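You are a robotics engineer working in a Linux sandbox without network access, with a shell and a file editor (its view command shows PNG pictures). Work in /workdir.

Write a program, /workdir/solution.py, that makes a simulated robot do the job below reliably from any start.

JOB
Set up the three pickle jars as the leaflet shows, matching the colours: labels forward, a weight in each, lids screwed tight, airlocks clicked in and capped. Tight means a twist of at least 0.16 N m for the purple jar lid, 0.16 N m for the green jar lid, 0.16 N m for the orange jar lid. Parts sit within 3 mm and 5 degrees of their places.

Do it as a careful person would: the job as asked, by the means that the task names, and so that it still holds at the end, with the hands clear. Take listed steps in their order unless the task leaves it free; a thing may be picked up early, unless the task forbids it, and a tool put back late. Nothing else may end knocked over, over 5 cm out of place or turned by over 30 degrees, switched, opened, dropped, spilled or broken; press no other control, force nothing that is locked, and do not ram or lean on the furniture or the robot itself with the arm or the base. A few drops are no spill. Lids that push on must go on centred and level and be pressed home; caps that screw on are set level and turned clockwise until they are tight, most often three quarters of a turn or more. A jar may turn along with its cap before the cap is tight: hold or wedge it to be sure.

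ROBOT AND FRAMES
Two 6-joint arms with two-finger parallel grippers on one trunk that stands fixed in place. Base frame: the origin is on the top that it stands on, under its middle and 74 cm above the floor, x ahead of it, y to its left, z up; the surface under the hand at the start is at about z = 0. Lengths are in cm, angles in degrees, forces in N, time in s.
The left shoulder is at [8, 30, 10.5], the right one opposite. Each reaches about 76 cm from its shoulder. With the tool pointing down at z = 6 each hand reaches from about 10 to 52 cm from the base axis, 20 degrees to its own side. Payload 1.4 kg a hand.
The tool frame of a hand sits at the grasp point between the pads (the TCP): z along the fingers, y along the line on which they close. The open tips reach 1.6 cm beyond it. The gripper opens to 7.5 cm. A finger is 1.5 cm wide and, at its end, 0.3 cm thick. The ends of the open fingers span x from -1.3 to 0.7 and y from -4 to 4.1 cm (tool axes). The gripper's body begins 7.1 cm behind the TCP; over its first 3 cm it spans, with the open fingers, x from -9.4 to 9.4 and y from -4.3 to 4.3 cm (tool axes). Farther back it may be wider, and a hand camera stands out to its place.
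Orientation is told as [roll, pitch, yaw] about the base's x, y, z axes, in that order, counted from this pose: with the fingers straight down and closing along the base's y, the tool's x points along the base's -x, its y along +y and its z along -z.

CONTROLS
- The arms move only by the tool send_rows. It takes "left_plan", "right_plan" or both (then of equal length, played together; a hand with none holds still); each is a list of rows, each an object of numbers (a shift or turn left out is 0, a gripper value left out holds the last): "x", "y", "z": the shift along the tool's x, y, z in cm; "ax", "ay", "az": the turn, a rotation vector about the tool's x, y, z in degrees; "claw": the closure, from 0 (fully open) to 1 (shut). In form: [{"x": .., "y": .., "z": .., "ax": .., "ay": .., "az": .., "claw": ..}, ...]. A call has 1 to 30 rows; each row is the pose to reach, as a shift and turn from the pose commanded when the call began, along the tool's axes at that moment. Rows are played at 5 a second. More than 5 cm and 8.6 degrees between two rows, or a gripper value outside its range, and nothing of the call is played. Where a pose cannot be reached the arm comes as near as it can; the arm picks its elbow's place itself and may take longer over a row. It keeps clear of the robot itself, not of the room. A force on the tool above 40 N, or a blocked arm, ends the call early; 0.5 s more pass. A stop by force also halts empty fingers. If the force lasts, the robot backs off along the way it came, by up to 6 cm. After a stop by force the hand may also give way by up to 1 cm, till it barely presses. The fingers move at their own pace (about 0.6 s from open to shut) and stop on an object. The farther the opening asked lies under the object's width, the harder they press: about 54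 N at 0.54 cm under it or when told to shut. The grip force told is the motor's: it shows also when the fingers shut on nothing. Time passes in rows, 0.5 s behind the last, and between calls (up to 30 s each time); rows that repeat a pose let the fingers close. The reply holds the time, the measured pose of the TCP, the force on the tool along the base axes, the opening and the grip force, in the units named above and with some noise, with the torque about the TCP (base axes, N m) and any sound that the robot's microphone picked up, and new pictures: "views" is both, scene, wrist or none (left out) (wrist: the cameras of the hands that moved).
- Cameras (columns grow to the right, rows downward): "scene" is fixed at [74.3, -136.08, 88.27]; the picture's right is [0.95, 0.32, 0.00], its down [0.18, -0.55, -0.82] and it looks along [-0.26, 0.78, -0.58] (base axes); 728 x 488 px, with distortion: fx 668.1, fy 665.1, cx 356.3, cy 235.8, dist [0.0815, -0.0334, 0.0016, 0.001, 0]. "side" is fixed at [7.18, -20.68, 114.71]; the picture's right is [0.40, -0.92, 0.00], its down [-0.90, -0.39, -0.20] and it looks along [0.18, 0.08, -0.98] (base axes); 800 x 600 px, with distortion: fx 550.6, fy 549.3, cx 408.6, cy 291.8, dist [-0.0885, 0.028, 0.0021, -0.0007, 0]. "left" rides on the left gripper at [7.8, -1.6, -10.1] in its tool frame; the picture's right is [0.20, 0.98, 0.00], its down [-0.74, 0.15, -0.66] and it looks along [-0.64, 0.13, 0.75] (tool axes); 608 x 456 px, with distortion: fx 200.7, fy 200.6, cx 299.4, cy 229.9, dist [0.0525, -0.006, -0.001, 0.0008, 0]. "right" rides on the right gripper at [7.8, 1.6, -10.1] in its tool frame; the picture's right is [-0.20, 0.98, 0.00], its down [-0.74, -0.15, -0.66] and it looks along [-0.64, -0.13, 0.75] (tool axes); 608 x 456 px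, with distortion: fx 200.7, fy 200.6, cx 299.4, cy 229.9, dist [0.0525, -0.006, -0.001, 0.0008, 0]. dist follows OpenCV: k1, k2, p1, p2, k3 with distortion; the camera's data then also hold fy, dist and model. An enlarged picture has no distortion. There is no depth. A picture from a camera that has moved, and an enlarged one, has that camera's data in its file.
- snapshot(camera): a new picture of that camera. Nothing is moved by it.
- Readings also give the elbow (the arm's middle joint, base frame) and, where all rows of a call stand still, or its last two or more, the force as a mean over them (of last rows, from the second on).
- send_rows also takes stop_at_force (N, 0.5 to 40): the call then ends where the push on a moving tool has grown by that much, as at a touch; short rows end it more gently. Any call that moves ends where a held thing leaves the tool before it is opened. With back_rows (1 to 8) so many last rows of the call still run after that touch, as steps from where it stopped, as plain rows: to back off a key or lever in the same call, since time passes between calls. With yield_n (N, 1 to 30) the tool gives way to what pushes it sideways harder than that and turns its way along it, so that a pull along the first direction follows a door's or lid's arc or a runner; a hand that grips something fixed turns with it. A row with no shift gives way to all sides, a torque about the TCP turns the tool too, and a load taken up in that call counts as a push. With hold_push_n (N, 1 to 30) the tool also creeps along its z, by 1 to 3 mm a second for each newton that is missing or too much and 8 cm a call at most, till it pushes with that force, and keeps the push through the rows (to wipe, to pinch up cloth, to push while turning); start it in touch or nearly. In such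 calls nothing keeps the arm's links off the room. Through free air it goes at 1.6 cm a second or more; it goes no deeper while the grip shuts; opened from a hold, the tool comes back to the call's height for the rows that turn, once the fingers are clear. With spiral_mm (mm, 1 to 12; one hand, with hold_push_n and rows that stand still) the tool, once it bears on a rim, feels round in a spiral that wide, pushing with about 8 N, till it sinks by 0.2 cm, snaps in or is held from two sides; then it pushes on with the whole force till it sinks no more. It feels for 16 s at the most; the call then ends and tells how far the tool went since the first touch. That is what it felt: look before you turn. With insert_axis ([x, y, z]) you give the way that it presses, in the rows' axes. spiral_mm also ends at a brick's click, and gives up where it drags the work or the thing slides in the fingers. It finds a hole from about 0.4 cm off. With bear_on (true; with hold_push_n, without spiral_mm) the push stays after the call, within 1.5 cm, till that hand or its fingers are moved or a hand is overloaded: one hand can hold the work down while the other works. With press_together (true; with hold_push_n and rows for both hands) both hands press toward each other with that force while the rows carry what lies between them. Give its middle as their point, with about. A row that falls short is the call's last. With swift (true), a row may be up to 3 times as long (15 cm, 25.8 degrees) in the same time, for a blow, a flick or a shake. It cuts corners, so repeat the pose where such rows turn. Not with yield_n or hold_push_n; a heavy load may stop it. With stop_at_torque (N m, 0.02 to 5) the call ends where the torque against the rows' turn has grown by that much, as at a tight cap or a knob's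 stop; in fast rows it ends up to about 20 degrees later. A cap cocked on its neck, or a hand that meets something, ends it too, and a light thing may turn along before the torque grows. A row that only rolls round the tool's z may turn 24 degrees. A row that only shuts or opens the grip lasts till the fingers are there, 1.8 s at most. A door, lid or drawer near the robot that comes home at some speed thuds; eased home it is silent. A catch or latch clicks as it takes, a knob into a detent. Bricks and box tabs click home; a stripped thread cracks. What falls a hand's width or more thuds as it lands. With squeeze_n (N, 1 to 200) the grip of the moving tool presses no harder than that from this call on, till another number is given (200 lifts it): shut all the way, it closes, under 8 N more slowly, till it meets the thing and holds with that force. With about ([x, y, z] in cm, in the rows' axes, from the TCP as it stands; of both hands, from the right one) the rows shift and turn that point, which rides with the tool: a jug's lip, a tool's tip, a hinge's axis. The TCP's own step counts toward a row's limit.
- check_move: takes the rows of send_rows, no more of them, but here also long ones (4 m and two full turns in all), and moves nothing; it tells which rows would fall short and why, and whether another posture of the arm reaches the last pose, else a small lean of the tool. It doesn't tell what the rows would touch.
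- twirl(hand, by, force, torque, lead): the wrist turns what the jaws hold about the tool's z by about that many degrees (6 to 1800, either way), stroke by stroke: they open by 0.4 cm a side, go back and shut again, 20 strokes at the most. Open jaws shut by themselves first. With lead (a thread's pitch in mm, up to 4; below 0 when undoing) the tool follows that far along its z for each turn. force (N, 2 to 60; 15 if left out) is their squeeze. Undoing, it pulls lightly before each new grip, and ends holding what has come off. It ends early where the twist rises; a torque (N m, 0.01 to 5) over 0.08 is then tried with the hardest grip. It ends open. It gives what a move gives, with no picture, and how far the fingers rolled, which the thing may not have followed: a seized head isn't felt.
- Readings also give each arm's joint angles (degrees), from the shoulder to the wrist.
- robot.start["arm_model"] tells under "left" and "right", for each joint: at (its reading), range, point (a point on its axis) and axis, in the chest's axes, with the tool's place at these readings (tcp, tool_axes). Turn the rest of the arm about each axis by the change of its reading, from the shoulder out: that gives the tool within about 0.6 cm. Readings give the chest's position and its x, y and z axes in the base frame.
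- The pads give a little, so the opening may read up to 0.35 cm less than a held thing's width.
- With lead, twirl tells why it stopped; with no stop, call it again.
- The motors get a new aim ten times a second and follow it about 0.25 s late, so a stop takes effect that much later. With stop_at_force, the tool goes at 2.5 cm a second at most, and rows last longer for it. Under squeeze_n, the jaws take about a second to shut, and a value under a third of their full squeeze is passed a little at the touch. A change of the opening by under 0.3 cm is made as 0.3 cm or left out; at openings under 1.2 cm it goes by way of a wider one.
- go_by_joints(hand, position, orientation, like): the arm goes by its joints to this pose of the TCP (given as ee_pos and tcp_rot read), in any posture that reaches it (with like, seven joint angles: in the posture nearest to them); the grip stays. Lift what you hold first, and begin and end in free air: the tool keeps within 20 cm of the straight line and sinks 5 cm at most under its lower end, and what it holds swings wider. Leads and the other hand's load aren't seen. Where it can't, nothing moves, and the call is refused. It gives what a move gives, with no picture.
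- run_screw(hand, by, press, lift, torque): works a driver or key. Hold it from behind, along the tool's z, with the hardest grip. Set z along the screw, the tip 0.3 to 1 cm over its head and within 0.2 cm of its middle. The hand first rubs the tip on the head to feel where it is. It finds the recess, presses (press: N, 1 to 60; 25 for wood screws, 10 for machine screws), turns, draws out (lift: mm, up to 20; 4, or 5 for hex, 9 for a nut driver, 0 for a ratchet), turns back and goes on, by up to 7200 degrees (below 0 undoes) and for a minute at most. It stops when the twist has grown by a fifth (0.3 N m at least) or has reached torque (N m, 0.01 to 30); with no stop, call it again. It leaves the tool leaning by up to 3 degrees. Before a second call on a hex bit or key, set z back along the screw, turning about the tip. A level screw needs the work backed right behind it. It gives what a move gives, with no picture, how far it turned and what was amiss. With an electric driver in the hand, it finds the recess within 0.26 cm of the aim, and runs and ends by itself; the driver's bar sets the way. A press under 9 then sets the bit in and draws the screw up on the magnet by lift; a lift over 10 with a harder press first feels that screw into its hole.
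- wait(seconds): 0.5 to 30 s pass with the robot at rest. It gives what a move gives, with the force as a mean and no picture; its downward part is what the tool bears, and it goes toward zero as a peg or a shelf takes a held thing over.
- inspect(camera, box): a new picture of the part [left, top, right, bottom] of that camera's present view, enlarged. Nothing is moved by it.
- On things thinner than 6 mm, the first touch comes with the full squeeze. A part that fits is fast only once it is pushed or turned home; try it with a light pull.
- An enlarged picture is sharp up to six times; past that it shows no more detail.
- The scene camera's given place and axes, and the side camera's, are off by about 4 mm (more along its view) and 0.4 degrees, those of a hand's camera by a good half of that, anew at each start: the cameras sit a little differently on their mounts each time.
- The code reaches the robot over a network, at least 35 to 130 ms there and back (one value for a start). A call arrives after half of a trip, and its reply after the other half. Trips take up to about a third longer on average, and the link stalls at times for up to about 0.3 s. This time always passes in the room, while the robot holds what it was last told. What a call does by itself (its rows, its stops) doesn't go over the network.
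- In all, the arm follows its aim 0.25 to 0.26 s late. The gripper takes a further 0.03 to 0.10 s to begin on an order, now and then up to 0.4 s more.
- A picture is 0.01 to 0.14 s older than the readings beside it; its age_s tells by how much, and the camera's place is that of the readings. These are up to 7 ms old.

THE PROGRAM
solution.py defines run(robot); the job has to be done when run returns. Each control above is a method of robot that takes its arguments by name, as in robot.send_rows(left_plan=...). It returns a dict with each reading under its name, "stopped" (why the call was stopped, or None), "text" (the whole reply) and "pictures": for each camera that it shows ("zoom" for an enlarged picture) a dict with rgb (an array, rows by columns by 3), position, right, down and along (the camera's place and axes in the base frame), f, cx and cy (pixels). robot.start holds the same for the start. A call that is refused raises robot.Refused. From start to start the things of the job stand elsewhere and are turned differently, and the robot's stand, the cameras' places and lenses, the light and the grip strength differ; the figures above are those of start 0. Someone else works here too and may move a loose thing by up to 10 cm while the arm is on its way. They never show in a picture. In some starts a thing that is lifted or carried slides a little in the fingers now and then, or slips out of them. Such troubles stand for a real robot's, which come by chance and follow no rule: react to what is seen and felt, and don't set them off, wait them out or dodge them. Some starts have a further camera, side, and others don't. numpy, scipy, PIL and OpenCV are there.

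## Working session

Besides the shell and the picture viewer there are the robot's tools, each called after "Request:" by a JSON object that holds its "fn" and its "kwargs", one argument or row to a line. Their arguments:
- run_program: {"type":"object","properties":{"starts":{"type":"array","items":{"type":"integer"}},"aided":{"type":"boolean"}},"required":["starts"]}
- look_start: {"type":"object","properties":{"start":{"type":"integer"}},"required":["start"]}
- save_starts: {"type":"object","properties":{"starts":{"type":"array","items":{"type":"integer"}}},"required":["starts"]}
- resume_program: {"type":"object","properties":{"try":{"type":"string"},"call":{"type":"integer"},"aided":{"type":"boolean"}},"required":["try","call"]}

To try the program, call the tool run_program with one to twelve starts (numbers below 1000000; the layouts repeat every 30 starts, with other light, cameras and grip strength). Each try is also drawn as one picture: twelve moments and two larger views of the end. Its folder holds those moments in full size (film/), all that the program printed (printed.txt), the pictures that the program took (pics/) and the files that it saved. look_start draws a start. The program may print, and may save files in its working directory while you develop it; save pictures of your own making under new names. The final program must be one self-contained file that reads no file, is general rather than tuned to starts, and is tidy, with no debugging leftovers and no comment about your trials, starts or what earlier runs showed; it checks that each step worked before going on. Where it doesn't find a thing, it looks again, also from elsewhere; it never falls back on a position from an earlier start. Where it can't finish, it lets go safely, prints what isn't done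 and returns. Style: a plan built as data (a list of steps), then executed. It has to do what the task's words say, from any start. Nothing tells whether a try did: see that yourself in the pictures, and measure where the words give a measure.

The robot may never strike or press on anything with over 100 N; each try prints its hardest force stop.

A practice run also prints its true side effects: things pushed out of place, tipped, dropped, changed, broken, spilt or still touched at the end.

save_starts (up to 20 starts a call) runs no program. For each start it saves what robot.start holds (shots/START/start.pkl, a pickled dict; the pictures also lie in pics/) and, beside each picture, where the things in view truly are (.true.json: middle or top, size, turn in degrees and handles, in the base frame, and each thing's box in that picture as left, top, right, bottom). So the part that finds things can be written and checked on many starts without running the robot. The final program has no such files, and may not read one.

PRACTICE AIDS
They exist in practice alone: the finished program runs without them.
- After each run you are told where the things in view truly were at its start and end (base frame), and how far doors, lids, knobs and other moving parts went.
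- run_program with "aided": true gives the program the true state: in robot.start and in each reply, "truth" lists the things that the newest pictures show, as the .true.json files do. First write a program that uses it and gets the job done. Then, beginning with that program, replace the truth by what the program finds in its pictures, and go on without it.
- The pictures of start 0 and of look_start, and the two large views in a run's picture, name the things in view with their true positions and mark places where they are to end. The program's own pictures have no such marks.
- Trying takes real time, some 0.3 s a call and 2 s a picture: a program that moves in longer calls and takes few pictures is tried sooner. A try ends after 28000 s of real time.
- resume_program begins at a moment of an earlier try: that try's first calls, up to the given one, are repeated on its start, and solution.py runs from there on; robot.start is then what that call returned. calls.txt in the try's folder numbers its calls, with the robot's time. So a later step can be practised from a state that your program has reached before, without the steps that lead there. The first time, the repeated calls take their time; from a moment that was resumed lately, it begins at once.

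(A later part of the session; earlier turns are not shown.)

Request:
{"fn": "run_program", "kwargs": {
  "starts": [212,213,214,215,216,217,218,219,220,221,222,223],
  "aided": false
}}

```text
start 212: the program ran to its end; ended at 1674 s after 1042 calls; force stops 0; side effects: none; picture: runs/055_start212/film.png
truly, at the start (base frame, cm): jar of cabbage middle [24.2, -30.7, 4.7], turned -175.0 degrees; pickle weight middle [33.3, -28.2, 1.2], turned 170.0 degrees; airlock cap middle [58.6, -25.3, 0.8], turned -101.0 degrees; jar of beans middle [20.8, -18.2, 4.7], turned -121.0 degrees; pickle weight middle [82.0, -29.7, 1.2], turned -137.0 degrees; airlock cap middle [71.9, -35.7, 0.8], turned -16.0 degrees; jar of carrots middle [33.7, -39.7, 4.7], turned -107.0 degrees; pickle weight middle [53.6, -53.4, 1.2], turned -84.0 degrees; airlock cap middle [43.9, -38.8, 0.8], turned 22.0 degrees; purple jar lid middle [5.8, -12.8, 1.2], turned -11.0 degrees; purple airlock middle [54.2, -38.1, 1.5], turned -30.0 degrees; green jar lid middle [13.5, 12.1, 1.2], turned -69.0 degrees; green airlock middle [59.3, -9.8, 1.5], turned -151.0 degrees; orange jar lid middle [41.2, -4.1, 1.2], turned -135.0 degrees; orange airlock middle [65.7, -49.4, 1.5], turned -100.0 degrees; airlock stand middle [65.8, -41.0, 0.9], turned -45.0 degrees
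truly, at the end (base frame, cm): jar of cabbage middle [33.2, -16.3, 5.5], turned -45.0 degrees; pickle weight middle [40.3, -23.4, 8.4], turned 155.0 degrees; airlock cap middle [47.4, -30.3, 16.5], turned -87.0 degrees; jar of beans middle [40.3, -23.3, 5.5], turned -44.0 degrees; pickle weight middle [33.3, -16.2, 8.4], turned -82.0 degrees; airlock cap middle [33.2, -16.3, 16.5], turned 39.0 degrees; jar of carrots middle [47.4, -30.3, 5.5], turned -45.0 degrees; pickle weight middle [47.3, -30.4, 8.4], turned -60.0 degrees; airlock cap middle [40.2, -23.3, 16.5], turned -41.0 degrees; purple jar lid middle [33.2, -16.3, 10.0], turned 22.0 degrees; purple airlock middle [33.2, -16.3, 13.7], turned 140.0 degrees; green jar lid middle [40.3, -23.3, 10.0], turned -143.0 degrees; green airlock middle [40.3, -23.3, 13.7], turned -106.0 degrees; orange jar lid middle [47.4, -30.3, 10.0], turned 161.0 degrees; orange airlock middle [47.4, -30.3, 13.7], turned -127.0 degrees; airlock stand middle [65.8, -41.0, 0.9], turned -45.0 degrees
Trying anew, because the weight is no longer where it was.
The three jars are set up.

start 213: the program ran to its end; ended at 2199 s after 1285 calls; force stops 0; side effects: none; picture: runs/055_start213/film.png
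truly, at the start (base frame, cm): jar of cabbage middle [13.3, -8.5, 4.7], turned 100.0 degrees; pickle weight middle [44.3, -55.2, 1.2], turned -107.0 degrees; airlock cap middle [33.1, -34.6, 0.8], turned -172.0 degrees; jar of beans middle [33.1, 1.4, 4.7], turned -162.0 degrees; pickle weight middle [44.2, -64.4, 1.2], turned -45.0 degrees; airlock cap middle [41.7, -40.3, 0.8], turned 46.0 degrees; jar of carrots middle [22.4, -34.5, 4.7], turned 59.0 degrees; pickle weight middle [64.3, -22.9, 1.2], turned 123.0 degrees; airlock cap middle [73.5, -59.8, 0.8], turned -112.0 degrees; purple jar lid middle [33.5, 22.1, 1.2], turned -6.0 degrees; purple airlock middle [50.4, -60.2, 1.5], turned -15.0 degrees; green jar lid middle [22.3, 3.5, 1.2], turned -117.0 degrees; green airlock middle [50.5, -10.5, 1.5], turned -45.0 degrees; orange jar lid middle [40.8, -8.3, 1.2], turned 146.0 degrees; orange airlock middle [48.3, -22.1, 1.5], turned 129.0 degrees; leaflet middle [65.5, 2.2, 13.3], turned -43.0 degrees
truly, at the end (base frame, cm): jar of cabbage middle [33.2, -16.2, 5.5], turned -45.0 degrees; pickle weight middle [40.3, -23.2, 8.4], turned -72.0 degrees; airlock cap middle [47.4, -30.4, 16.5], turned -167.0 degrees; jar of beans middle [40.3, -23.3, 5.5], turned -45.0 degrees; pickle weight middle [47.4, -30.3, 8.4], turned -9.0 degrees; airlock cap middle [40.3, -23.3, 16.5], turned 71.0 degrees; jar of carrots middle [47.4, -30.4, 5.5], turned -44.0 degrees; airlock cap middle [33.2, -16.3, 16.5], turned -69.0 degrees; purple jar lid middle [33.2, -16.2, 10.0], turned 84.0 degrees; purple airlock middle [33.2, -16.2, 13.7], turned 22.0 degrees; green jar lid middle [40.3, -23.3, 10.0], turned -173.0 degrees; green airlock middle [40.3, -23.3, 13.7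], turned -158.0 degrees; orange jar lid middle [47.4, -30.4, 10.0], turned 123.0 degrees; orange airlock middle [47.4, -30.4, 13.7], turned -170.0 degrees; airlock stand middle [65.8, -41.0, 0.9], turned -45.0 degrees
Trying anew, because the orange jar is no longer where it was.
The three jars are set up.

start 214: the program ran to its end; ended at 1936 s after 1171 calls; force stops 0; side effects: none; picture: runs/055_start214/film.png
truly, at the start (base frame, cm): jar of cabbage middle [11.9, 5.0, 4.7], turned 150.0 degrees; pickle weight middle [52.5, -37.9, 1.2], turned -120.0 degrees; airlock cap middle [53.7, -13.8, 0.8], turned 159.0 degrees; jar of beans middle [12.0, -11.2, 4.7], turned -144.0 degrees; pickle weight middle [57.6, -21.5, 1.2], turned -147.0 degrees; airlock cap middle [27.4, -27.7, 0.8], turned 49.0 degrees; jar of carrots middle [9.4, 16.3, 4.7], turned 119.0 degrees; pickle weight middle [32.2, -41.9, 1.2], turned -66.0 degrees; airlock cap middle [55.5, -59.9, 0.8], turned 8.0 degrees; purple jar lid middle [23.7, -20.7, 1.2], turned 153.0 degrees; purple airlock middle [43.2, -39.6, 1.5], turned 171.0 degrees; green jar lid middle [40.3, -2.0, 1.2], turned -39.0 degrees; green airlock middle [70.9, -33.1, 1.5], turned 9.0 degrees; orange jar lid middle [26.9, 11.7, 1.2], turned 134.0 degrees; orange airlock middle [67.3, -51.2, 1.5], turned 118.0 degrees; airlock stand middle [62.2, -37.5, 0.9], turned -45.0 degrees
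truly, at the end (base frame, cm): jar of cabbage middle [29.7, -12.7, 5.5], turned -45.0 degrees; pickle weight middle [29.9, -12.6, 8.4], turned -61.0 degrees; airlock cap middle [36.7, -19.8, 16.5], turned 163.0 degrees; jar of beans middle [36.7, -19.8, 5.5], turned -44.0 degrees; pickle weight middle [36.8, -19.7, 8.4], turned -132.0 degrees; airlock cap middle [43.9, -26.9, 16.5], turned 63.0 degrees; jar of carrots middle [43.9, -26.8, 5.5], turned -46.0 degrees; pickle weight middle [43.9, -26.8, 8.4], turned -42.0 degrees; airlock cap middle [29.7, -12.7, 16.5], turned 74.0 degrees; purple jar lid middle [29.7, -12.7, 10.0], turned 127.0 degrees; purple airlock middle [29.7, -12.7, 13.7], turned -79.0 degrees; green jar lid middle [36.7, -19.8, 10.0], turned -53.0 degrees; green airlock middle [36.7, -19.8, 13.7], turned 172.0 degrees; orange jar lid middle [43.9, -26.8, 10.0], turned 78.0 degrees; orange airlock middle [43.9, -26.8, 13.7], turned 141.0 degrees; airlock stand middle [62.0, -37.6, 0.9], turned -44.0 degrees
Trying anew, because the weight is no longer where it was.
Trying anew, because the left hand is held back.
Trying anew, because the left hand is held back.
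Trying anew, because the purple airlock is no longer where it was.
The three jars are set up.

start 215: the program ran to its end; ended at 2157 s after 1301 calls; force stops 0; side effects: none; picture: runs/055_start215/film.png
truly, at the start (base frame, cm): jar of cabbage middle [18.7, -10.3, 4.7], turned 133.0 degrees; pickle weight middle [26.4, -34.1, 1.2], turned 48.0 degrees; airlock cap middle [45.7, -38.9, 0.8], turned -14.0 degrees; jar of beans middle [32.8, 6.1, 4.7], turned 149.0 degrees; pickle weight middle [36.9, -37.5, 1.2], turned -156.0 degrees; airlock cap middle [75.3, -30.9, 0.8], turned -124.0 degrees; jar of carrots middle [37.4, -27.6, 4.7], turned -135.0 degrees; pickle weight middle [60.9, -52.8, 1.2], turned -50.0 degrees; airlock cap middle [54.7, -42.3, 0.8], turned -3.0 degrees; purple jar lid middle [24.5, 16.5, 1.2], turned -142.0 degrees; purple airlock middle [71.2, -21.8, 1.5], turned -130.0 degrees; green jar lid middle [17.6, -23.5, 1.2], turned -106.0 degrees; green airlock middle [59.8, -13.3, 1.5], turned 129.0 degrees; orange jar lid middle [17.5, 22.8, 1.2], turned 179.0 degrees; orange airlock middle [48.5, -15.5, 1.5], turned 137.0 degrees; leaflet middle [61.0, 9.1, 13.3], turned -53.0 degrees
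truly, at the end (base frame, cm): jar of cabbage middle [36.8, -12.8, 5.5], turned -45.0 degrees; pickle weight middle [43.9, -19.7, 8.4], turned 43.0 degrees; airlock cap middle [50.9, -26.9, 16.5], turned 1.0 degrees; jar of beans middle [43.8, -19.7, 5.5], turned -45.0 degrees; pickle weight middle [50.9, -26.9, 8.4], turned -139.0 degrees; airlock cap middle [43.8, -19.7, 16.5], turned -109.0 degrees; jar of carrots middle [50.9, -26.9, 5.5], turned -44.0 degrees; pickle weight middle [36.9, -12.8, 8.4], turned 5.0 degrees; airlock cap middle [36.8, -12.7, 16.5], turned 43.0 degrees; purple jar lid middle [36.8, -12.8, 10.0], turned 163.0 degrees; purple airlock middle [36.8, -12.8, 13.7], turned -69.0 degrees; green jar lid middle [43.8, -19.7, 10.0], turned -81.0 degrees; green airlock middle [43.8, -19.7, 13.7], turned -155.0 degrees; orange jar lid middle [50.9, -26.9, 10.0], turned 83.0 degrees; orange airlock middle [50.9, -26.9, 13.7], turned -144.0 degrees
Trying anew, because the purple airlock is no longer where it was.
Trying anew, because the orange lid is no longer where it was.
The three jars are set up.

start 216: the program ran to its end; ended at 2183 s after 1285 calls; force stops 0; side effects: none; picture: runs/055_start216/film.png
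truly, at the start (base frame, cm): jar of cabbage middle [30.0, -30.3, 4.7], turned 152.0 degrees; pickle weight middle [53.8, -9.2, 1.2], turned 142.0 degrees; airlock cap middle [40.8, -31.6, 0.8], turned 66.0 degrees; jar of beans middle [4.0, -9.4, 4.7], turned -150.0 degrees; pickle weight middle [38.8, -47.4, 1.2], turned 82.0 degrees; airlock cap middle [48.8, -45.7, 0.8], turned -129.0 degrees; jar of carrots middle [37.6, 22.9, 4.7], turned -30.0 degrees; pickle weight middle [80.3, -37.9, 1.2], turned 125.0 degrees; airlock cap middle [55.4, -20.7, 0.8], turned -87.0 degrees; purple jar lid middle [39.3, 0.1, 1.2], turned 151.0 degrees; purple airlock middle [60.6, -58.2, 1.5], turned -122.0 degrees; green jar lid middle [18.6, 20.9, 1.2], turned -70.0 degrees; green airlock middle [59.3, -43.0, 1.5], turned -32.0 degrees; orange jar lid middle [29.4, 4.3, 1.2], turned -2.0 degrees; orange airlock middle [62.9, -16.8, 1.5], turned 151.0 degrees; airlock stand middle [65.8, -33.9, 0.9], turned -45.0 degrees
truly, at the end (base frame, cm): jar of cabbage middle [33.2, -9.2, 5.5], turned -44.0 degrees; pickle weight middle [33.2, -9.3, 8.4], turned 178.0 degrees; airlock cap middle [40.3, -16.2, 16.5], turned 91.0 degrees; jar of beans middle [40.3, -16.2, 5.5], turned -45.0 degrees; pickle weight middle [47.3, -23.2, 8.4], turned 117.0 degrees; airlock cap middle [47.4, -23.4, 16.5], turned -104.0 degrees; jar of carrots middle [47.4, -23.3, 5.5], turned -46.0 degrees; pickle weight middle [40.3, -16.1, 8.4], turned 150.0 degrees; airlock cap middle [33.2, -9.2, 16.5], turned -102.0 degrees; purple jar lid middle [33.2, -9.2, 10.0], turned 157.0 degrees; purple airlock middle [33.2, -9.2, 13.7], turned -173.0 degrees; green jar lid middle [40.3, -16.2, 10.0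], turned -104.0 degrees; green airlock middle [40.3, -16.2, 13.7], turned 174.0 degrees; orange jar lid middle [47.4, -23.3, 10.0], turned 64.0 degrees; orange airlock middle [47.4, -23.3, 13.7], turned 123.0 degrees; airlock stand middle [66.1, -33.7, 0.9], turned -45.0 degrees
The three jars are set up.

start 217: the program ran to its end; ended at 1450 s after 931 calls; force stops 0; side effects: none; picture: runs/055_start217/film.png
truly, at the start (base frame, cm): jar of cabbage middle [25.2, 4.5, 4.7], turned 106.0 degrees; pickle weight middle [12.9, -13.0, 1.2], turned 30.0 degrees; airlock cap middle [49.7, -46.4, 0.8], turned 149.0 degrees; jar of beans middle [22.7, -14.9, 4.7], turned 54.0 degrees; pickle weight middle [17.0, -40.5, 1.2], turned 6.0 degrees; airlock cap middle [49.4, -56.0, 0.8], turned 168.0 degrees; jar of carrots middle [16.8, -4.7, 4.7], turned 13.0 degrees; pickle weight middle [28.6, -64.6, 1.2], turned -13.0 degrees; airlock cap middle [44.1, -32.6, 0.8], turned -134.0 degrees; purple jar lid middle [41.1, -6.2, 1.2], turned 6.0 degrees; purple airlock middle [27.0, -53.8, 1.5], turned 19.0 degrees; green jar lid middle [36.6, 12.9, 1.2], turned 91.0 degrees; green airlock middle [41.4, -65.5, 1.5], turned -141.0 degrees; orange jar lid middle [47.4, 5.0, 1.2], turned -83.0 degrees; orange airlock middle [22.3, -24.7, 1.5], turned 128.0 degrees; airlock stand middle [35.8, -58.2, 0.9], turned -93.0 degrees
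truly, at the end (base frame, cm): jar of cabbage middle [31.9, -15.0, 5.5], turned -90.0 degrees; airlock cap middle [31.9, -15.0, 16.5], turned -160.0 degrees; jar of beans middle [32.0, -25.0, 5.5], turned -89.0 degrees; airlock cap middle [31.9, -34.9, 16.5], turned -171.0 degrees; jar of carrots middle [31.9, -34.9, 5.5], turned -90.0 degrees; airlock cap middle [32.0, -24.9, 16.5], turned -174.0 degrees; purple jar lid middle [31.9, -15.0, 10.0], turned 16.0 degrees; purple airlock middle [31.9, -15.0, 13.7], turned 177.0 degrees; green jar lid middle [32.0, -25.0, 10.0], turned 41.0 degrees; green airlock middle [32.0, -25.0, 13.7], turned 140.0 degrees; orange jar lid middle [31.9, -34.9, 10.0], turned -132.0 degrees; orange airlock middle [31.9, -34.9, 13.7], turned 117.0 degrees; airlock stand middle [35.8, -58.2, 0.9], turned -93.0 degrees; leaflet middle [67.2, -21.6, 13.3], turned -81.0 degrees
The three jars are set up.

start 218: the program ran to its end; ended at 2075 s after 1319 calls; force stops 0; side effects: none; picture: runs/055_start218/film.png
truly, at the start (base frame, cm): jar of cabbage middle [56.9, 22.2, 4.7], turned 83.0 degrees; pickle weight middle [27.1, -51.6, 1.2], turned -3.0 degrees; airlock cap middle [44.0, -33.2, 0.8], turned 145.0 degrees; jar of beans middle [42.3, -15.8, 4.7], turned -152.0 degrees; pickle weight middle [18.7, -50.6, 1.2], turned 44.0 degrees; airlock cap middle [14.4, -28.5, 0.8], turned -170.0 degrees; jar of carrots middle [19.2, -10.5, 4.7], turned 98.0 degrees; pickle weight middle [22.3, -41.6, 1.2], turned -126.0 degrees; airlock cap middle [26.4, -62.7, 0.8], turned -124.0 degrees; purple jar lid middle [20.4, 21.5, 1.2], turned -166.0 degrees; purple airlock middle [16.2, -42.8, 1.5], turned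 27.0 degrees; green jar lid middle [53.3, 9.7, 1.2], turned -84.0 degrees; green airlock middle [21.4, -29.6, 1.5], turned 76.0 degrees; orange jar lid middle [20.4, 4.5, 1.2], turned -136.0 degrees; orange airlock middle [28.4, -32.2, 1.5], turned 162.0 degrees; airlock stand middle [37.5, -45.5, 0.9], turned -90.0 degrees
truly, at the end (base frame, cm): jar of cabbage middle [32.0, -5.0, 5.5], turned -89.0 degrees; airlock cap middle [44.0, -33.2, 0.8], turned 145.0 degrees; jar of beans middle [32.0, -15.0, 5.5], turned -89.0 degrees; airlock cap middle [14.4, -28.5, 0.8], turned -170.0 degrees; jar of carrots middle [32.0, -25.0, 5.5], turned -89.0 degrees; pickle weight middle [32.0, -25.0, 8.4], turned -115.0 degrees; airlock cap middle [26.4, -62.7, 0.8], turned -124.0 degrees; purple jar lid middle [32.0, -5.0, 10.0], turned -125.0 degrees; purple airlock middle [20.7, -41.5, 3.4], turned 9.0 degrees; green jar lid middle [32.0, -15.0, 10.0], turned -145.0 degrees; green airlock middle [21.4, -29.6, 1.5], turned 76.0 degrees; orange jar lid middle [32.0, -25.0, 10.0], turned 176.0 degrees; orange airlock middle [12.3, 7.8, 1.5], turned -179.0 degrees; airlock stand middle [37.5, -45.5, 0.9], turned -90.0 degrees; leaflet middle [62.7, -26.8, 13.3], turned -76.0 degrees
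Trying anew, because the green lid does not go in.
Trying anew, because the purple airlock has slipped out of the fingers.
Trying anew, because the purple airlock is no longer where it was.
Trying anew, because not found: purple airlock.
Stopped, because not found: purple airlock. Not done:
- click the purple airlock in
- see that the weight still lies in the middle of the purple jar
- click the green airlock in
- see that the weight still lies in the middle of the green jar
- click the orange airlock in
- see that the weight still lies in the middle of the orange jar
- cap the purple airlock
- cap the green airlock
- cap the orange airlock
- see that the airlock stand is at its place
- take the hands away
The job is not finished.

start 219: the program ran to its end; ended at 2637 s after 1786 calls; force stops 0; side effects: pj cap on the floor; picture: runs/055_start219/film.png
truly, at the start (base frame, cm): jar of cabbage middle [30.4, -31.1, 4.7], turned -95.0 degrees; pickle weight middle [45.4, -16.9, 1.2], turned -102.0 degrees; airlock cap middle [27.0, -40.5, 0.8], turned -27.0 degrees; jar of beans middle [47.6, -8.4, 4.7], turned 148.0 degrees; pickle weight middle [61.0, -53.9, 1.2], turned 106.0 degrees; airlock cap middle [55.6, -19.8, 0.8], turned 54.0 degrees; jar of carrots middle [29.6, 8.5, 4.7], turned -145.0 degrees; pickle weight middle [45.0, -43.1, 1.2], turned -43.0 degrees; airlock cap middle [77.7, -33.9, 0.8], turned 88.0 degrees; purple jar lid middle [16.4, -0.4, 1.2], turned -84.0 degrees; purple airlock middle [52.5, -40.3, 1.5], turned 84.0 degrees; green jar lid middle [12.2, 17.5, 1.2], turned 4.0 degrees; green airlock middle [73.3, -52.8, 1.5], turned -114.0 degrees; orange jar lid middle [24.2, -20.9, 1.2], turned -6.0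 degrees; orange airlock middle [64.3, -26.5, 1.5], turned -107.0 degrees; airlock stand middle [65.8, -41.0, 0.9], turned -45.0 degrees
truly, at the end (base frame, cm): jar of cabbage middle [33.2, -16.3, 5.5], turned -45.0 degrees; pickle weight middle [33.3, -16.5, 8.4], turned -36.0 degrees; airlock cap middle [47.4, -30.4, 16.5], turned -1.0 degrees; jar of beans middle [40.2, -23.3, 5.5], turned -45.0 degrees; pickle weight middle [40.3, -23.4, 8.4], turned 141.0 degrees; airlock cap middle [55.6, -19.8, 0.8], turned 54.0 degrees; jar of carrots middle [47.3, -30.4, 5.5], turned -45.0 degrees; pickle weight middle [47.3, -30.4, 8.4], turned -28.0 degrees; purple jar lid middle [33.2, -16.3, 10.0], turned -131.0 degrees; purple airlock middle [33.2, -16.3, 13.7], turned 143.0 degrees; green jar lid middle [40.2, -23.3, 10.0], turned -147.0 degrees; green airlock middle [40.2, -23.3, 13.7], turned 1.0 degrees; orange jar lid middle [47.3, -30.4, 10.0], turned 20.0 degrees; orange airlock middle [47.3, -30.4, 13.7], turned 163.0 degrees; airlock stand middle [65.9, -40.5, 0.9], turned -45.0 degrees
Trying anew, because the right hand is held back.
Trying anew, because the cap is no longer where it was.
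Trying anew, because the weight cannot be made out from this side.
Trying anew, because the right hand is held back.
Trying anew, because the cap sits too askew in the fingers.
Trying anew, because the cap has slipped out of the fingers.
Trying anew, because the cap does not sit right.
Trying anew, because the cap is no longer where it was.
Trying anew, because not found: cap.
Stopped, because not found: cap. Not done:
- cap the green airlock
- cap the purple airlock
- see that the airlock stand is at its place
- take the hands away
The job is not finished.

start 220: the program ran to its end; ended at 1564 s after 986 calls; force stops 0; side effects: none; picture: runs/055_start220/film.png
truly, at the start (base frame, cm): jar of cabbage middle [7.2, -12.0, 4.7], turned 133.0 degrees; pickle weight middle [68.7, -50.2, 1.2], turned -141.0 degrees; airlock cap middle [31.5, -22.0, 0.8], turned 4.0 degrees; jar of beans middle [17.1, -2.4, 4.7], turned 67.0 degrees; pickle weight middle [45.7, -54.3, 1.2], turned -77.0 degrees; airlock cap middle [68.0, -27.6, 0.8], turned 47.0 degrees; jar of carrots middle [19.8, -18.7, 4.7], turned -179.0 degrees; pickle weight middle [64.7, -44.1, 1.2], turned 90.0 degrees; airlock cap middle [59.1, -19.2, 0.8], turned 171.0 degrees; purple jar lid middle [48.1, -6.3, 1.2], turned -50.0 degrees; purple airlock middle [41.2, -43.7, 1.5], turned -143.0 degrees; green jar lid middle [29.0, 2.9, 1.2], turned -10.0 degrees; green airlock middle [54.9, -29.5, 1.5], turned -54.0 degrees; orange jar lid middle [33.0, 16.7, 1.2], turned -74.0 degrees; orange airlock middle [59.0, -38.2, 1.5], turned 111.0 degrees; airlock stand middle [65.8, -33.9, 0.9], turned -45.0 degrees
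truly, at the end (base frame, cm): jar of cabbage middle [33.2, -9.2, 5.5], turned -46.0 degrees; pickle weight middle [33.3, -9.2, 8.4], turned -86.0 degrees; airlock cap middle [47.4, -23.4, 16.5], turned -11.0 degrees; jar of beans middle [40.2, -16.3, 5.5], turned -44.0 degrees; pickle weight middle [47.3, -23.3, 8.4], turned -43.0 degrees; airlock cap middle [33.2, -9.2, 16.5], turned 48.0 degrees; jar of carrots middle [47.4, -23.3, 5.5], turned -46.0 degrees; pickle weight middle [40.3, -16.3, 8.4], turned 127.0 degrees; airlock cap middle [40.2, -16.3, 16.5], turned -144.0 degrees; purple jar lid middle [33.2, -9.2, 10.0], turned 33.0 degrees; purple airlock middle [33.2, -9.2, 13.7], turned 154.0 degrees; green jar lid middle [40.2, -16.3, 10.0], turned -48.0 degrees; green airlock middle [40.2, -16.3, 13.7], turned -155.0 degrees; orange jar lid middle [47.4, -23.3, 10.0], turned -129.0 degrees; orange airlock middle [47.4, -23.3, 13.7], turned -165.0 degrees; airlock stand middle [65.8, -33.9, 0.9], turned -45.0 degrees
Trying anew, because the purple lid is no longer where it was.
The three jars are set up.

start 221: the program ran to its end; ended at 1741 s after 1327 calls; force stops 0; side effects: none; picture: runs/055_start221/film.png
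truly, at the start (base frame, cm): jar of cabbage middle [55.1, 6.1, 4.7], turned -69.0 degrees; pickle weight middle [1.2, 9.9, 1.2], turned 118.0 degrees; airlock cap middle [42.5, -16.1, 0.8], turned -87.0 degrees; jar of beans middle [35.9, 17.0, 4.7], turned 142.0 degrees; pickle weight middle [16.8, -14.8, 1.2], turned 14.0 degrees; airlock cap middle [34.2, 8.7, 0.8], turned 44.0 degrees; jar of carrots middle [55.1, 19.1, 4.7], turned 82.0 degrees; pickle weight middle [5.0, -13.9, 1.2], turned -179.0 degrees; airlock cap middle [15.1, 26.5, 0.8], turned -118.0 degrees; purple jar lid middle [51.6, -14.8, 1.2], turned 153.0 degrees; purple airlock middle [16.6, 11.1, 1.5], turned 127.0 degrees; green jar lid middle [70.5, -5.4, 1.2], turned 63.0 degrees; green airlock middle [29.6, -16.7, 1.5], turned 116.0 degrees; orange jar lid middle [72.6, 6.9, 1.2], turned -36.0 degrees; orange airlock middle [25.5, 16.8, 1.5], turned 62.0 degrees; leaflet middle [53.3, -37.3, 13.3], turned 174.0 degrees
truly, at the end (base frame, cm): jar of cabbage middle [56.3, -2.1, 4.9], turned 177.0 degrees; pickle weight middle [1.2, 9.9, 1.2], turned 118.0 degrees; airlock cap middle [42.5, -16.1, 0.8], turned -87.0 degrees; jar of beans middle [44.9, -2.0, 5.5], turned -180.0 degrees; pickle weight middle [49.3, -2.1, 4.7], turned 78.0 degrees; airlock cap middle [34.2, 8.7, 0.8], turned 44.0 degrees; jar of carrots middle [35.0, -2.0, 5.5], turned -179.0 degrees; pickle weight middle [5.0, -13.9, 1.2], turned -179.0 degrees; airlock cap middle [15.1, 26.5, 0.8], turned -118.0 degrees; purple jar lid middle [51.6, -14.8, 1.2], turned 153.0 degrees; purple airlock middle [16.6, 11.1, 1.5], turned 127.0 degrees; green jar lid middle [59.8, -19.8, 1.2], turned 43.0 degrees; green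 airlock middle [29.6, -16.7, 1.5], turned 116.0 degrees; orange jar lid middle [11.7, 4.3, 1.2], turned -133.0 degrees; orange airlock middle [25.5, 16.8, 1.5], turned 62.0 degrees; leaflet middle [53.3, -37.3, 13.3], turned 174.0 degrees
Trying anew, because the weight is no longer where it was.
Trying anew, because not found: weight.
Stopped, because not found: weight. Not done:
- put a weight in the purple jar
- put a weight in the green jar
- put a weight in the orange jar
- screw the purple lid on
- screw the green lid on
- screw the orange lid on
- see that the weight lies in the middle of the purple jar
- see that the weight lies in the middle of the green jar
- see that the weight lies in the middle of the orange jar
- click the purple airlock in
- see that the weight still lies in the middle of the purple jar
- click the green airlock in
- see that the weight still lies in the middle of the green jar
- click the orange airlock in
- see that the weight still lies in the middle of the orange jar
- cap the purple airlock
- cap the green airlock
- cap the orange airlock
- see that the airlock stand is at its place
- take the hands away
The job is not finished.

start 222: the program ran to its end; ended at 1321 s after 984 calls; force stops 0; side effects: none; picture: runs/055_start222/film.png
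truly, at the start (base frame, cm): jar of cabbage middle [8.5, -9.3, 4.7], turned 74.0 degrees; pickle weight middle [39.2, -60.6, 1.2], turned -136.0 degrees; airlock cap middle [77.3, -45.2, 0.8], turned 157.0 degrees; jar of beans middle [24.6, -25.9, 4.7], turned -164.0 degrees; pickle weight middle [51.9, -16.4, 1.2], turned -55.0 degrees; airlock cap middle [51.7, -60.0, 0.8], turned 105.0 degrees; jar of carrots middle [44.0, -8.6, 4.7], turned 174.0 degrees; pickle weight middle [65.5, -28.6, 1.2], turned 16.0 degrees; airlock cap middle [38.3, -43.1, 0.8], turned -167.0 degrees; purple jar lid middle [37.2, 12.7, 1.2], turned 90.0 degrees; purple airlock middle [59.0, -20.6, 1.5], turned 26.0 degrees; green jar lid middle [27.1, 1.2, 1.2], turned -76.0 degrees; green airlock middle [27.5, -38.2, 1.5], turned 82.0 degrees; orange jar lid middle [14.8, 15.3, 1.2], turned -26.0 degrees; orange airlock middle [54.3, -39.6, 1.5], turned -144.0 degrees; airlock stand middle [62.2, -37.5, 0.9], turned -45.0 degrees
truly, at the end (base frame, cm): jar of cabbage middle [8.5, -9.3, 4.7], turned 74.0 degrees; pickle weight middle [39.2, -60.6, 1.2], turned -136.0 degrees; airlock cap middle [75.5, -44.3, 1.9], turned -113.0 degrees; jar of beans middle [24.6, -25.9, 4.7], turned -164.0 degrees; pickle weight middle [51.9, -16.4, 1.2], turned -55.0 degrees; airlock cap middle [51.7, -60.0, 0.8], turned 105.0 degrees; jar of carrots middle [44.0, -8.6, 4.7], turned 174.0 degrees; pickle weight middle [65.5, -28.6, 1.2], turned 16.0 degrees; airlock cap middle [38.3, -43.1, 0.8], turned -167.0 degrees; purple jar lid middle [37.2, 12.7, 1.2], turned 90.0 degrees; purple airlock middle [59.0, -20.6, 1.5], turned 26.0 degrees; green jar lid middle [27.1, 1.2, 1.2], turned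 -76.0 degrees; green airlock middle [27.5, -38.2, 1.5], turned 82.0 degrees; orange jar lid middle [14.8, 15.3, 1.2], turned -26.0 degrees; orange airlock middle [54.3, -39.6, 1.5], turned -144.0 degrees; airlock stand middle [62.1, -37.2, 0.9], turned -45.0 degrees
Trying anew, because the cap is no longer where it was.
Trying anew, because not found: cap.
Stopped, because not found: cap. Not done:
- bring the parts within reach
- put the airlock stand back
- stand the orange jar in its pocket, label forward
- stand the green jar in its pocket, label forward
- stand the purple jar in its pocket, label forward
- put a weight in the orange jar
- put a weight in the green jar
- put a weight in the purple jar
- screw the orange lid on
- screw the green lid on
- screw the purple lid on
- see that the weight lies in the middle of the orange jar
- see that the weight lies in the middle of the green jar
- see that the weight lies in the middle of the purple jar
- click the orange airlock in
- see that the weight still lies in the middle of the orange jar
- click the green airlock in
- see that the weight still lies in the middle of the green jar
- click the purple airlock in
- see that the weight still lies in the middle of the purple jar
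- cap the orange airlock
- cap the green airlock
- cap the purple airlock
- see that the airlock stand is at its place
- take the hands away
The job is not finished.

start 223: the program ran to its end; ended at 1771 s after 1075 calls; force stops 0; side effects: none; picture: runs/055_start223/film.png
truly, at the start (base frame, cm): jar of cabbage middle [15.9, 3.7, 4.7], turned -156.0 degrees; pickle weight middle [71.2, -13.6, 1.2], turned 107.0 degrees; airlock cap middle [60.9, -43.5, 0.8], turned -119.0 degrees; jar of beans middle [13.4, 16.9, 4.7], turned 67.0 degrees; pickle weight middle [23.0, -22.4, 1.2], turned -78.0 degrees; airlock cap middle [39.6, -41.0, 0.8], turned 69.0 degrees; jar of carrots middle [3.6, -10.4, 4.7], turned -162.0 degrees; pickle weight middle [45.5, -34.9, 1.2], turned -150.0 degrees; airlock cap middle [32.7, -26.9, 0.8], turned -53.0 degrees; purple jar lid middle [22.8, 12.1, 1.2], turned -137.0 degrees; purple airlock middle [61.9, -17.5, 1.5], turned 0.0 degrees; green jar lid middle [-1.2, 14.8, 1.2], turned -92.0 degrees; green airlock middle [37.3, -31.0, 1.5], turned 134.0 degrees; orange jar lid middle [34.2, 7.9, 1.2], turned 169.0 degrees; orange airlock middle [47.7, -9.1, 1.5], turned -35.0 degrees; leaflet middle [50.2, 22.7, 13.3], turned -34.0 degrees
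truly, at the end (base frame, cm): jar of cabbage middle [26.1, -2.1, 5.5], turned -45.0 degrees; airlock cap middle [33.2, -9.1, 16.5], turned -64.0 degrees; jar of beans middle [33.2, -9.1, 5.5], turned -45.0 degrees; pickle weight middle [26.1, -2.1, 8.4], turned 26.0 degrees; airlock cap middle [40.3, -16.3, 16.5], turned 104.0 degrees; jar of carrots middle [40.3, -16.2, 5.5], turned -44.0 degrees; pickle weight middle [40.2, -16.1, 8.4], turned -125.0 degrees; airlock cap middle [26.1, -2.1, 16.5], turned -1.0 degrees; purple jar lid middle [26.1, -2.1, 10.0], turned -152.0 degrees; purple airlock middle [26.1, -2.1, 13.7], turned 111.0 degrees; green jar lid middle [33.2, -9.1, 10.0], turned 34.0 degrees; green airlock middle [33.2, -9.1, 13.7], turned -96.0 degrees; orange jar lid middle [40.3, -16.2, 10.0], turned 164.0 degrees; orange airlock middle [40.3, -16.2, 13.7], turned -132.0 degrees; leaflet middle [50.2, 22.7, 13.3], turned -34.0 degrees; airlock stand middle [58.7, -26.9, 0.9], turned -45.0 degrees
The three jars are set up.
```

```bash
cd /workdir && cmp solution.py dev/final_055.py && echo same; cat dev/picl.py; for s in 218 219 221 222; do ls runs/055_start$s/pics | wc -l; done; ls runs/055_start221/film
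```

```text
same
"""List the pictures of a plain run with the tool pose that they imply."""
import sys,glob,json,os,numpy as np
run=sys.argv[1]; a,b=int(sys.argv[2]),int(sys.argv[3])
calls=[l.split() for l in open(f'/workdir/runs/{run}/calls.txt')]
shots=[c for c in calls if c[3] in('snapshot','inspect')]
fs=sorted(glob.glob(f'/workdir/runs/{run}/pics/*.json'),key=lambda f:(int(os.path.basename(f).split('_')[0]),f))
fs=[f for f in fs if not os.path.basename(f).startswith('000')]
print(len(shots),len(fs))
for c,f in zip(shots,fs):
    if a<=int(c[0])<=b:
        j=json.load(open(f)); p=np.array(j['position']); al=np.array(j['along'])
        print(c[0],c[1],os.path.basename(f)[:-5],p.round(1),al.round(2),'f %.0f'%j['f'])
1242
1714
1608
1602
00_0s.png
01_61s.png
02_182s.png
03_308s.png
04_513s.png
05_694s.png
06_859s.png
07_1125s.png
08_1315s.png
09_1380s.png
10_1558s.png
11_1741s.png
```

View /workdir/runs/055_start221/film.png

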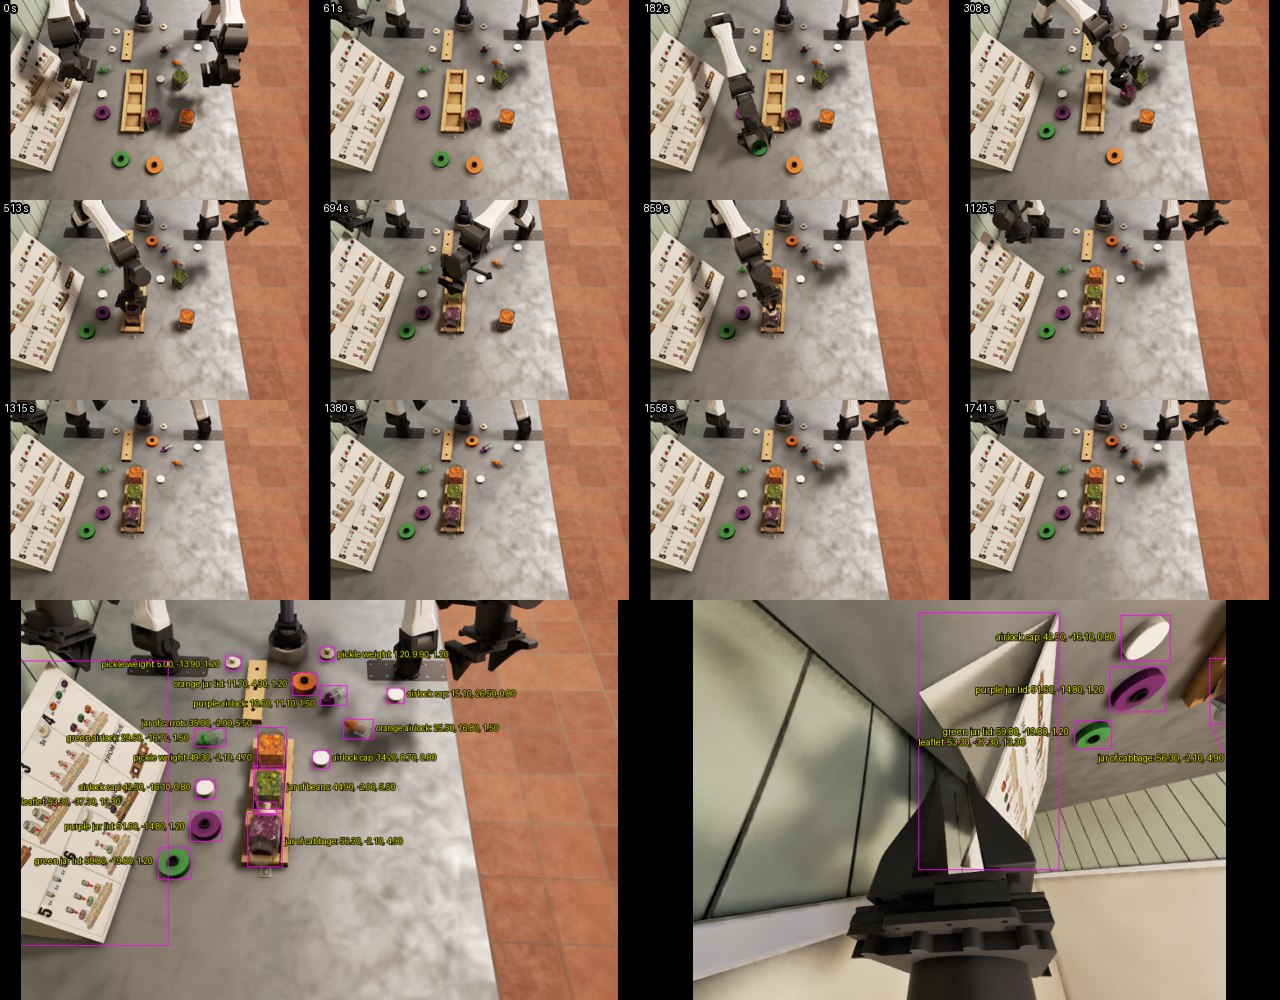

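View /workdir/runs/055_start222/film.png

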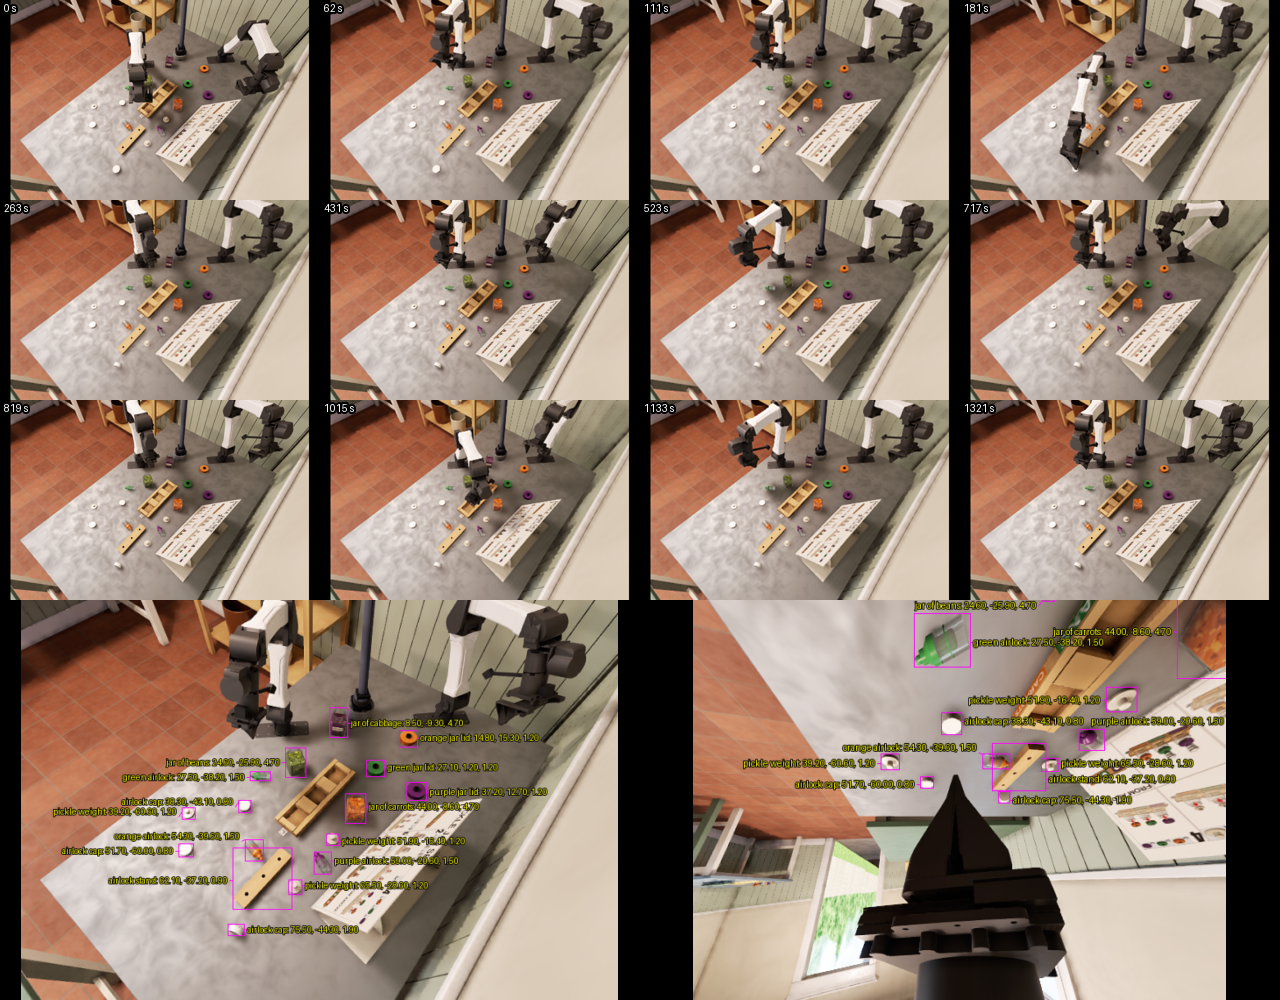

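```bash
cd /workdir; python dev/picl.py 055_start221 480 640 | cut -c1-120; awk '$2>760 && $2<930' runs/055_start221/calls.txt | tr '\n' ';' | sed 's/ s send_rows//g' | cut -c1-1500
```

```text
800 800
480 678.3 519_left [43.7 10.7 12.1] [ 0.11 -0.97 -0.21] f 201
481 678.5 520_zoom [43.7 10.7 12.1] [ 0.11 -0.97 -0.21] f 371
492 692.5 532_zoom [43.8 10.5 16.3] [ 0.12 -0.97 -0.19] f 416
493 693.2 533_side [ 11.4  29.  107.4] [ 0.31 -0.18 -0.93] f 563
494 693.9 534_scene [97.1  7.7 92.7] [-0.5  -0.01 -0.86] f 601
495 694.2 535_zoom [ 11.4  29.  107.4] [ 0.31 -0.18 -0.93] f 3289
496 695.1 536_zoom [97.1  7.7 92.7] [-0.5  -0.01 -0.86] f 3423
499 706.5 539_zoom [43.2 20.  18.6] [ 0.91  0.   -0.41] f 411
502 709.0 542_zoom [43.4 19.6 18.4] [ 0.92 -0.01 -0.4 ] f 472
508 718.1 548_zoom [43.4 19.4 14.5] [ 0.92 -0.01 -0.4 ] f 404
511 723.4 551_zoom [24.  18.6 14.6] [ 0.91  0.12 -0.41] f 401
518 733.4 559_zoom [24.5 18.4 18.8] [ 0.91  0.12 -0.39] f 392
519 734.2 560_side [ 11.4  29.  107.4] [ 0.31 -0.18 -0.93] f 563
520 735.0 561_scene [97.1  7.7 92.7] [-0.5  -0.01 -0.86] f 601
521 735.1 562_zoom [ 11.4  29.  107.4] [ 0.31 -0.18 -0.93] f 3291
522 735.4 563_zoom [97.1  7.7 92.7] [-0.5  -0.01 -0.86] f 3504
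525 747.0 566_zoom [33.3 32.  19.5] [ 0.14 -0.86 -0.49] f 429
527 748.7 568_zoom [33.6 31.9 19.2] [ 0.14 -0.87 -0.48] f 501
533 757.9 574_zoom [33.8 31.6 14.8] [ 0.12 -0.87 -0.47] f 399
535 764.9 576_zoom [13.7  8.2 15.7] [ 0.81 -0.33 -0.49] f 411
541 773.9 583_zoom [13.8  7.9 19.7] [ 0.82 -0.34 -0.47] f 426
542 774.9 584_side [ 11.4  29.  107.4] [ 0.31 -0.18 -0.93] f 563
543 775.5 585_scene [97.1  7.7 92.7] [-0.5  -0.01 -0.86] f 601
546 782.3 588_zoom [28.3 14.4 19.6] [-0.31 -0.82 -0.48] f 446
548 784.1 590_zoom [28.6 14.3 19.4] [-0.33 -0.82 -0.47] f 513
554 793.5 596_zoom [28.6 14.4 15.1] [-0.33 -0.82 -0.48] f 416
556 797.5 598_zoom [33.5  9.3 17.2] [ 0.12 -0.86 -0.49] f 407
557 798.9 599_left [33.5  9.3 17.1] [ 0.12 -0.86 -0.49] f 201
559 800.3 601_zoom [33.6  9.3 15.8] [ 0.13 -0.86 -0.49] f 407
560 801.6 602_left [33.6  9.3 15.8] [ 0.13 -0.86 -0.49] f 201
561 801.8 603_zoom [33.6  9.3 15.8] [ 0.13 -0.86 -0.49] f 405
571 813.7 613_zoom [33.5  9.3 20.4] [ 0.14 -0.87 -0.47] f 496
572 814.7 614_side [ 11.4  29.  107.4] [ 0.31 -0.18 -0.93] f 563
573 815.2 615_scene [97.1  7.7 92.7] [-0.5  -0.01 -0.86] f 601
578 828.4 620_zoom [  3.4 -11.5  10.2] [ 0.93 -0.29 -0.21] f 588
581 830.9 623_zoom [  3.8 -10.9  10.1] [ 0.93 -0.29 -0.2 ] f 796
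586 838.5 628_zoom [  4.  -10.9   8.6] [ 0.93 -0.3  -0.2 ] f 809
589 845.7 631_zoom [42.6 -7.9 17.2] [ 0.91  0.41 -0.11] f 836
590 846.2 632_right [42.6 -7.9 17.2] [ 0.91  0.41 -0.11] f 201
593 848.4 635_zoom [43.  -7.7 16.5] [ 0.9   0.41 -0.15] f 820
594 848.9 636_right [43.1 -7.7 16.5] [ 0.9   0.41 -0.15] f 201
598 851.6 640_zoom [42.9 -7.8 16.2] [ 0.91  0.4  -0.14] f 823
614 869.3 657_zoom [43.1 -7.8 17.5] [ 0.91  0.4  -0.15] f 767
615 869.6 658_zoom [43.1 -7.8 17.5] [ 0.91  0.4  -0.15] f 472
617 871.3 660_zoom [40.2 -9.  20.1] [ 0.86  0.39 -0.33] f 1076
618 871.5 661_zoom [40.2 -9.  20.1] [ 0.86  0.39 -0.33] f 700
620 874.4 663_zoom [ 48.6 -18.8  16.9] [ 0.37  0.92 -0.14] f 1104
621 874.6 664_zoom [ 48.6 -18.8  16.9] [ 0.37  0.92 -0.14] f 700
624 880.9 667_zoom [38.   3.9 17.3] [ 0.91 -0.36 -0.19] f 1095
625 881.2 668_zoom [38.   3.9 17.3] [ 0.91 -0.36 -0.19] f 685
628 883.6 671_side [ 11.4  29.  107.4] [ 0.31 -0.18 -0.93] f 563
629 883.9 672_zoom [ 11.4  29.  107.4] [ 0.31 -0.18 -0.93] f 3150
630 884.3 673_zoom [ 11.4  29.  107.4] [ 0.31 -0.18 -0.93] f 3291
631 885.0 674_zoom [ 11.4  29.  107.4] [ 0.31 -0.18 -0.93] f 3159
632 885.6 675_zoom [ 11.4  29.  107.4] [ 0.31 -0.18 -0.93] f 3149
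633 886.8 676_zoom [ 11.4  29.  107.4] [ 0.31 -0.18 -0.93] f 3275
634 887.7 677_zoom [ 11.4  29.  107.4] [ 0.31 -0.18 -0.93] f 3247
635 888.9 678_zoom [ 11.4  29.  107.4] [ 0.31 -0.18 -0.93] f 3246
636 890.2 679_zoom [ 11.4  29.  107.4] [ 0.31 -0.18 -0.93] f 3294
637 890.5 680_scene [97.1  7.7 92.7] [-0.5  -0.01 -0.86] f 601
638 890.8 681_zoom [97.1  7.7 92.7] [-0.5  -0.01 -0.86] f 3525
639 891.9 682_zoom [97.1  7.7 92.7] [-0.5  -0.01 -0.86] f 3507
640 893.1 683_zoom [97.1  7.7 92.7] [-0.5  -0.01 -0.86] f 3518
534 764.7;535 764.9 s inspect;536 767.6;537 769.5;538 770.8;539 771.8;540 773.8;541 773.9 s inspect;542 774.9 s snapshot;543 775.5 s snapshot;544 776.9;545 782.2;546 782.3 s inspect;547 784.0;548 784.1 s inspect;549 787.9;550 788.9;551 789.7;552 792.0;553 793.4;554 793.5 s inspect;555 797.4;556 797.5 s inspect;557 798.9 s snapshot;558 800.2;559 800.3 s inspect;560 801.6 s snapshot;561 801.8 s inspect;562 803.9;563 804.7;564 805.5;565 806.3;566 807.5;567 809.4;568 810.6;569 811.6;570 813.6;571 813.7 s inspect;572 814.7 s snapshot;573 815.2 s snapshot;574 820.6;575 821.4;576 823.6;577 828.3;578 828.4 s inspect;579 829.9;580 830.7;581 830.9 s inspect;582 833.5;583 834.5;584 836.9;585 838.4;586 838.5 s inspect;587 844.8;588 845.6;589 845.7 s inspect;590 846.2 s snapshot;591 847.5;592 848.3;593 848.4 s inspect;594 848.9 s snapshot;595 849.8;596 850.6;597 851.5;598 851.6 s inspect;599 852.9;600 853.9;601 854.7;602 856.0;603 857.8;604 858.6;605 859.4;606 860.3;607 861.1;608 861.9;609 862.7;610 864.5;611 866.4;612 867.6;613 869.2;614 869.3 s inspect;615 869.6 s inspect;616 871.1;617 871.3 s inspect;618 871.5 s inspect;619 874.3;620 874.4 s inspect;621 874.6 s inspect;622 880.0;623 880.8;624 880.9 s inspect;625 881.2 s inspect;626 882.4 s wait;627 883.5 s wait;628 883.6 s snapshot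;629 883.9 s inspect;630 884.3 s inspect;631 885.0 s inspect;632 885.6 s inspect;633 886.8 s inspect;634 887.7 s inspect;635 888.9 s inspect;636 890.2 s inspect;637 890.5 s snapshot;638 890.8 s inspect;639 89
```

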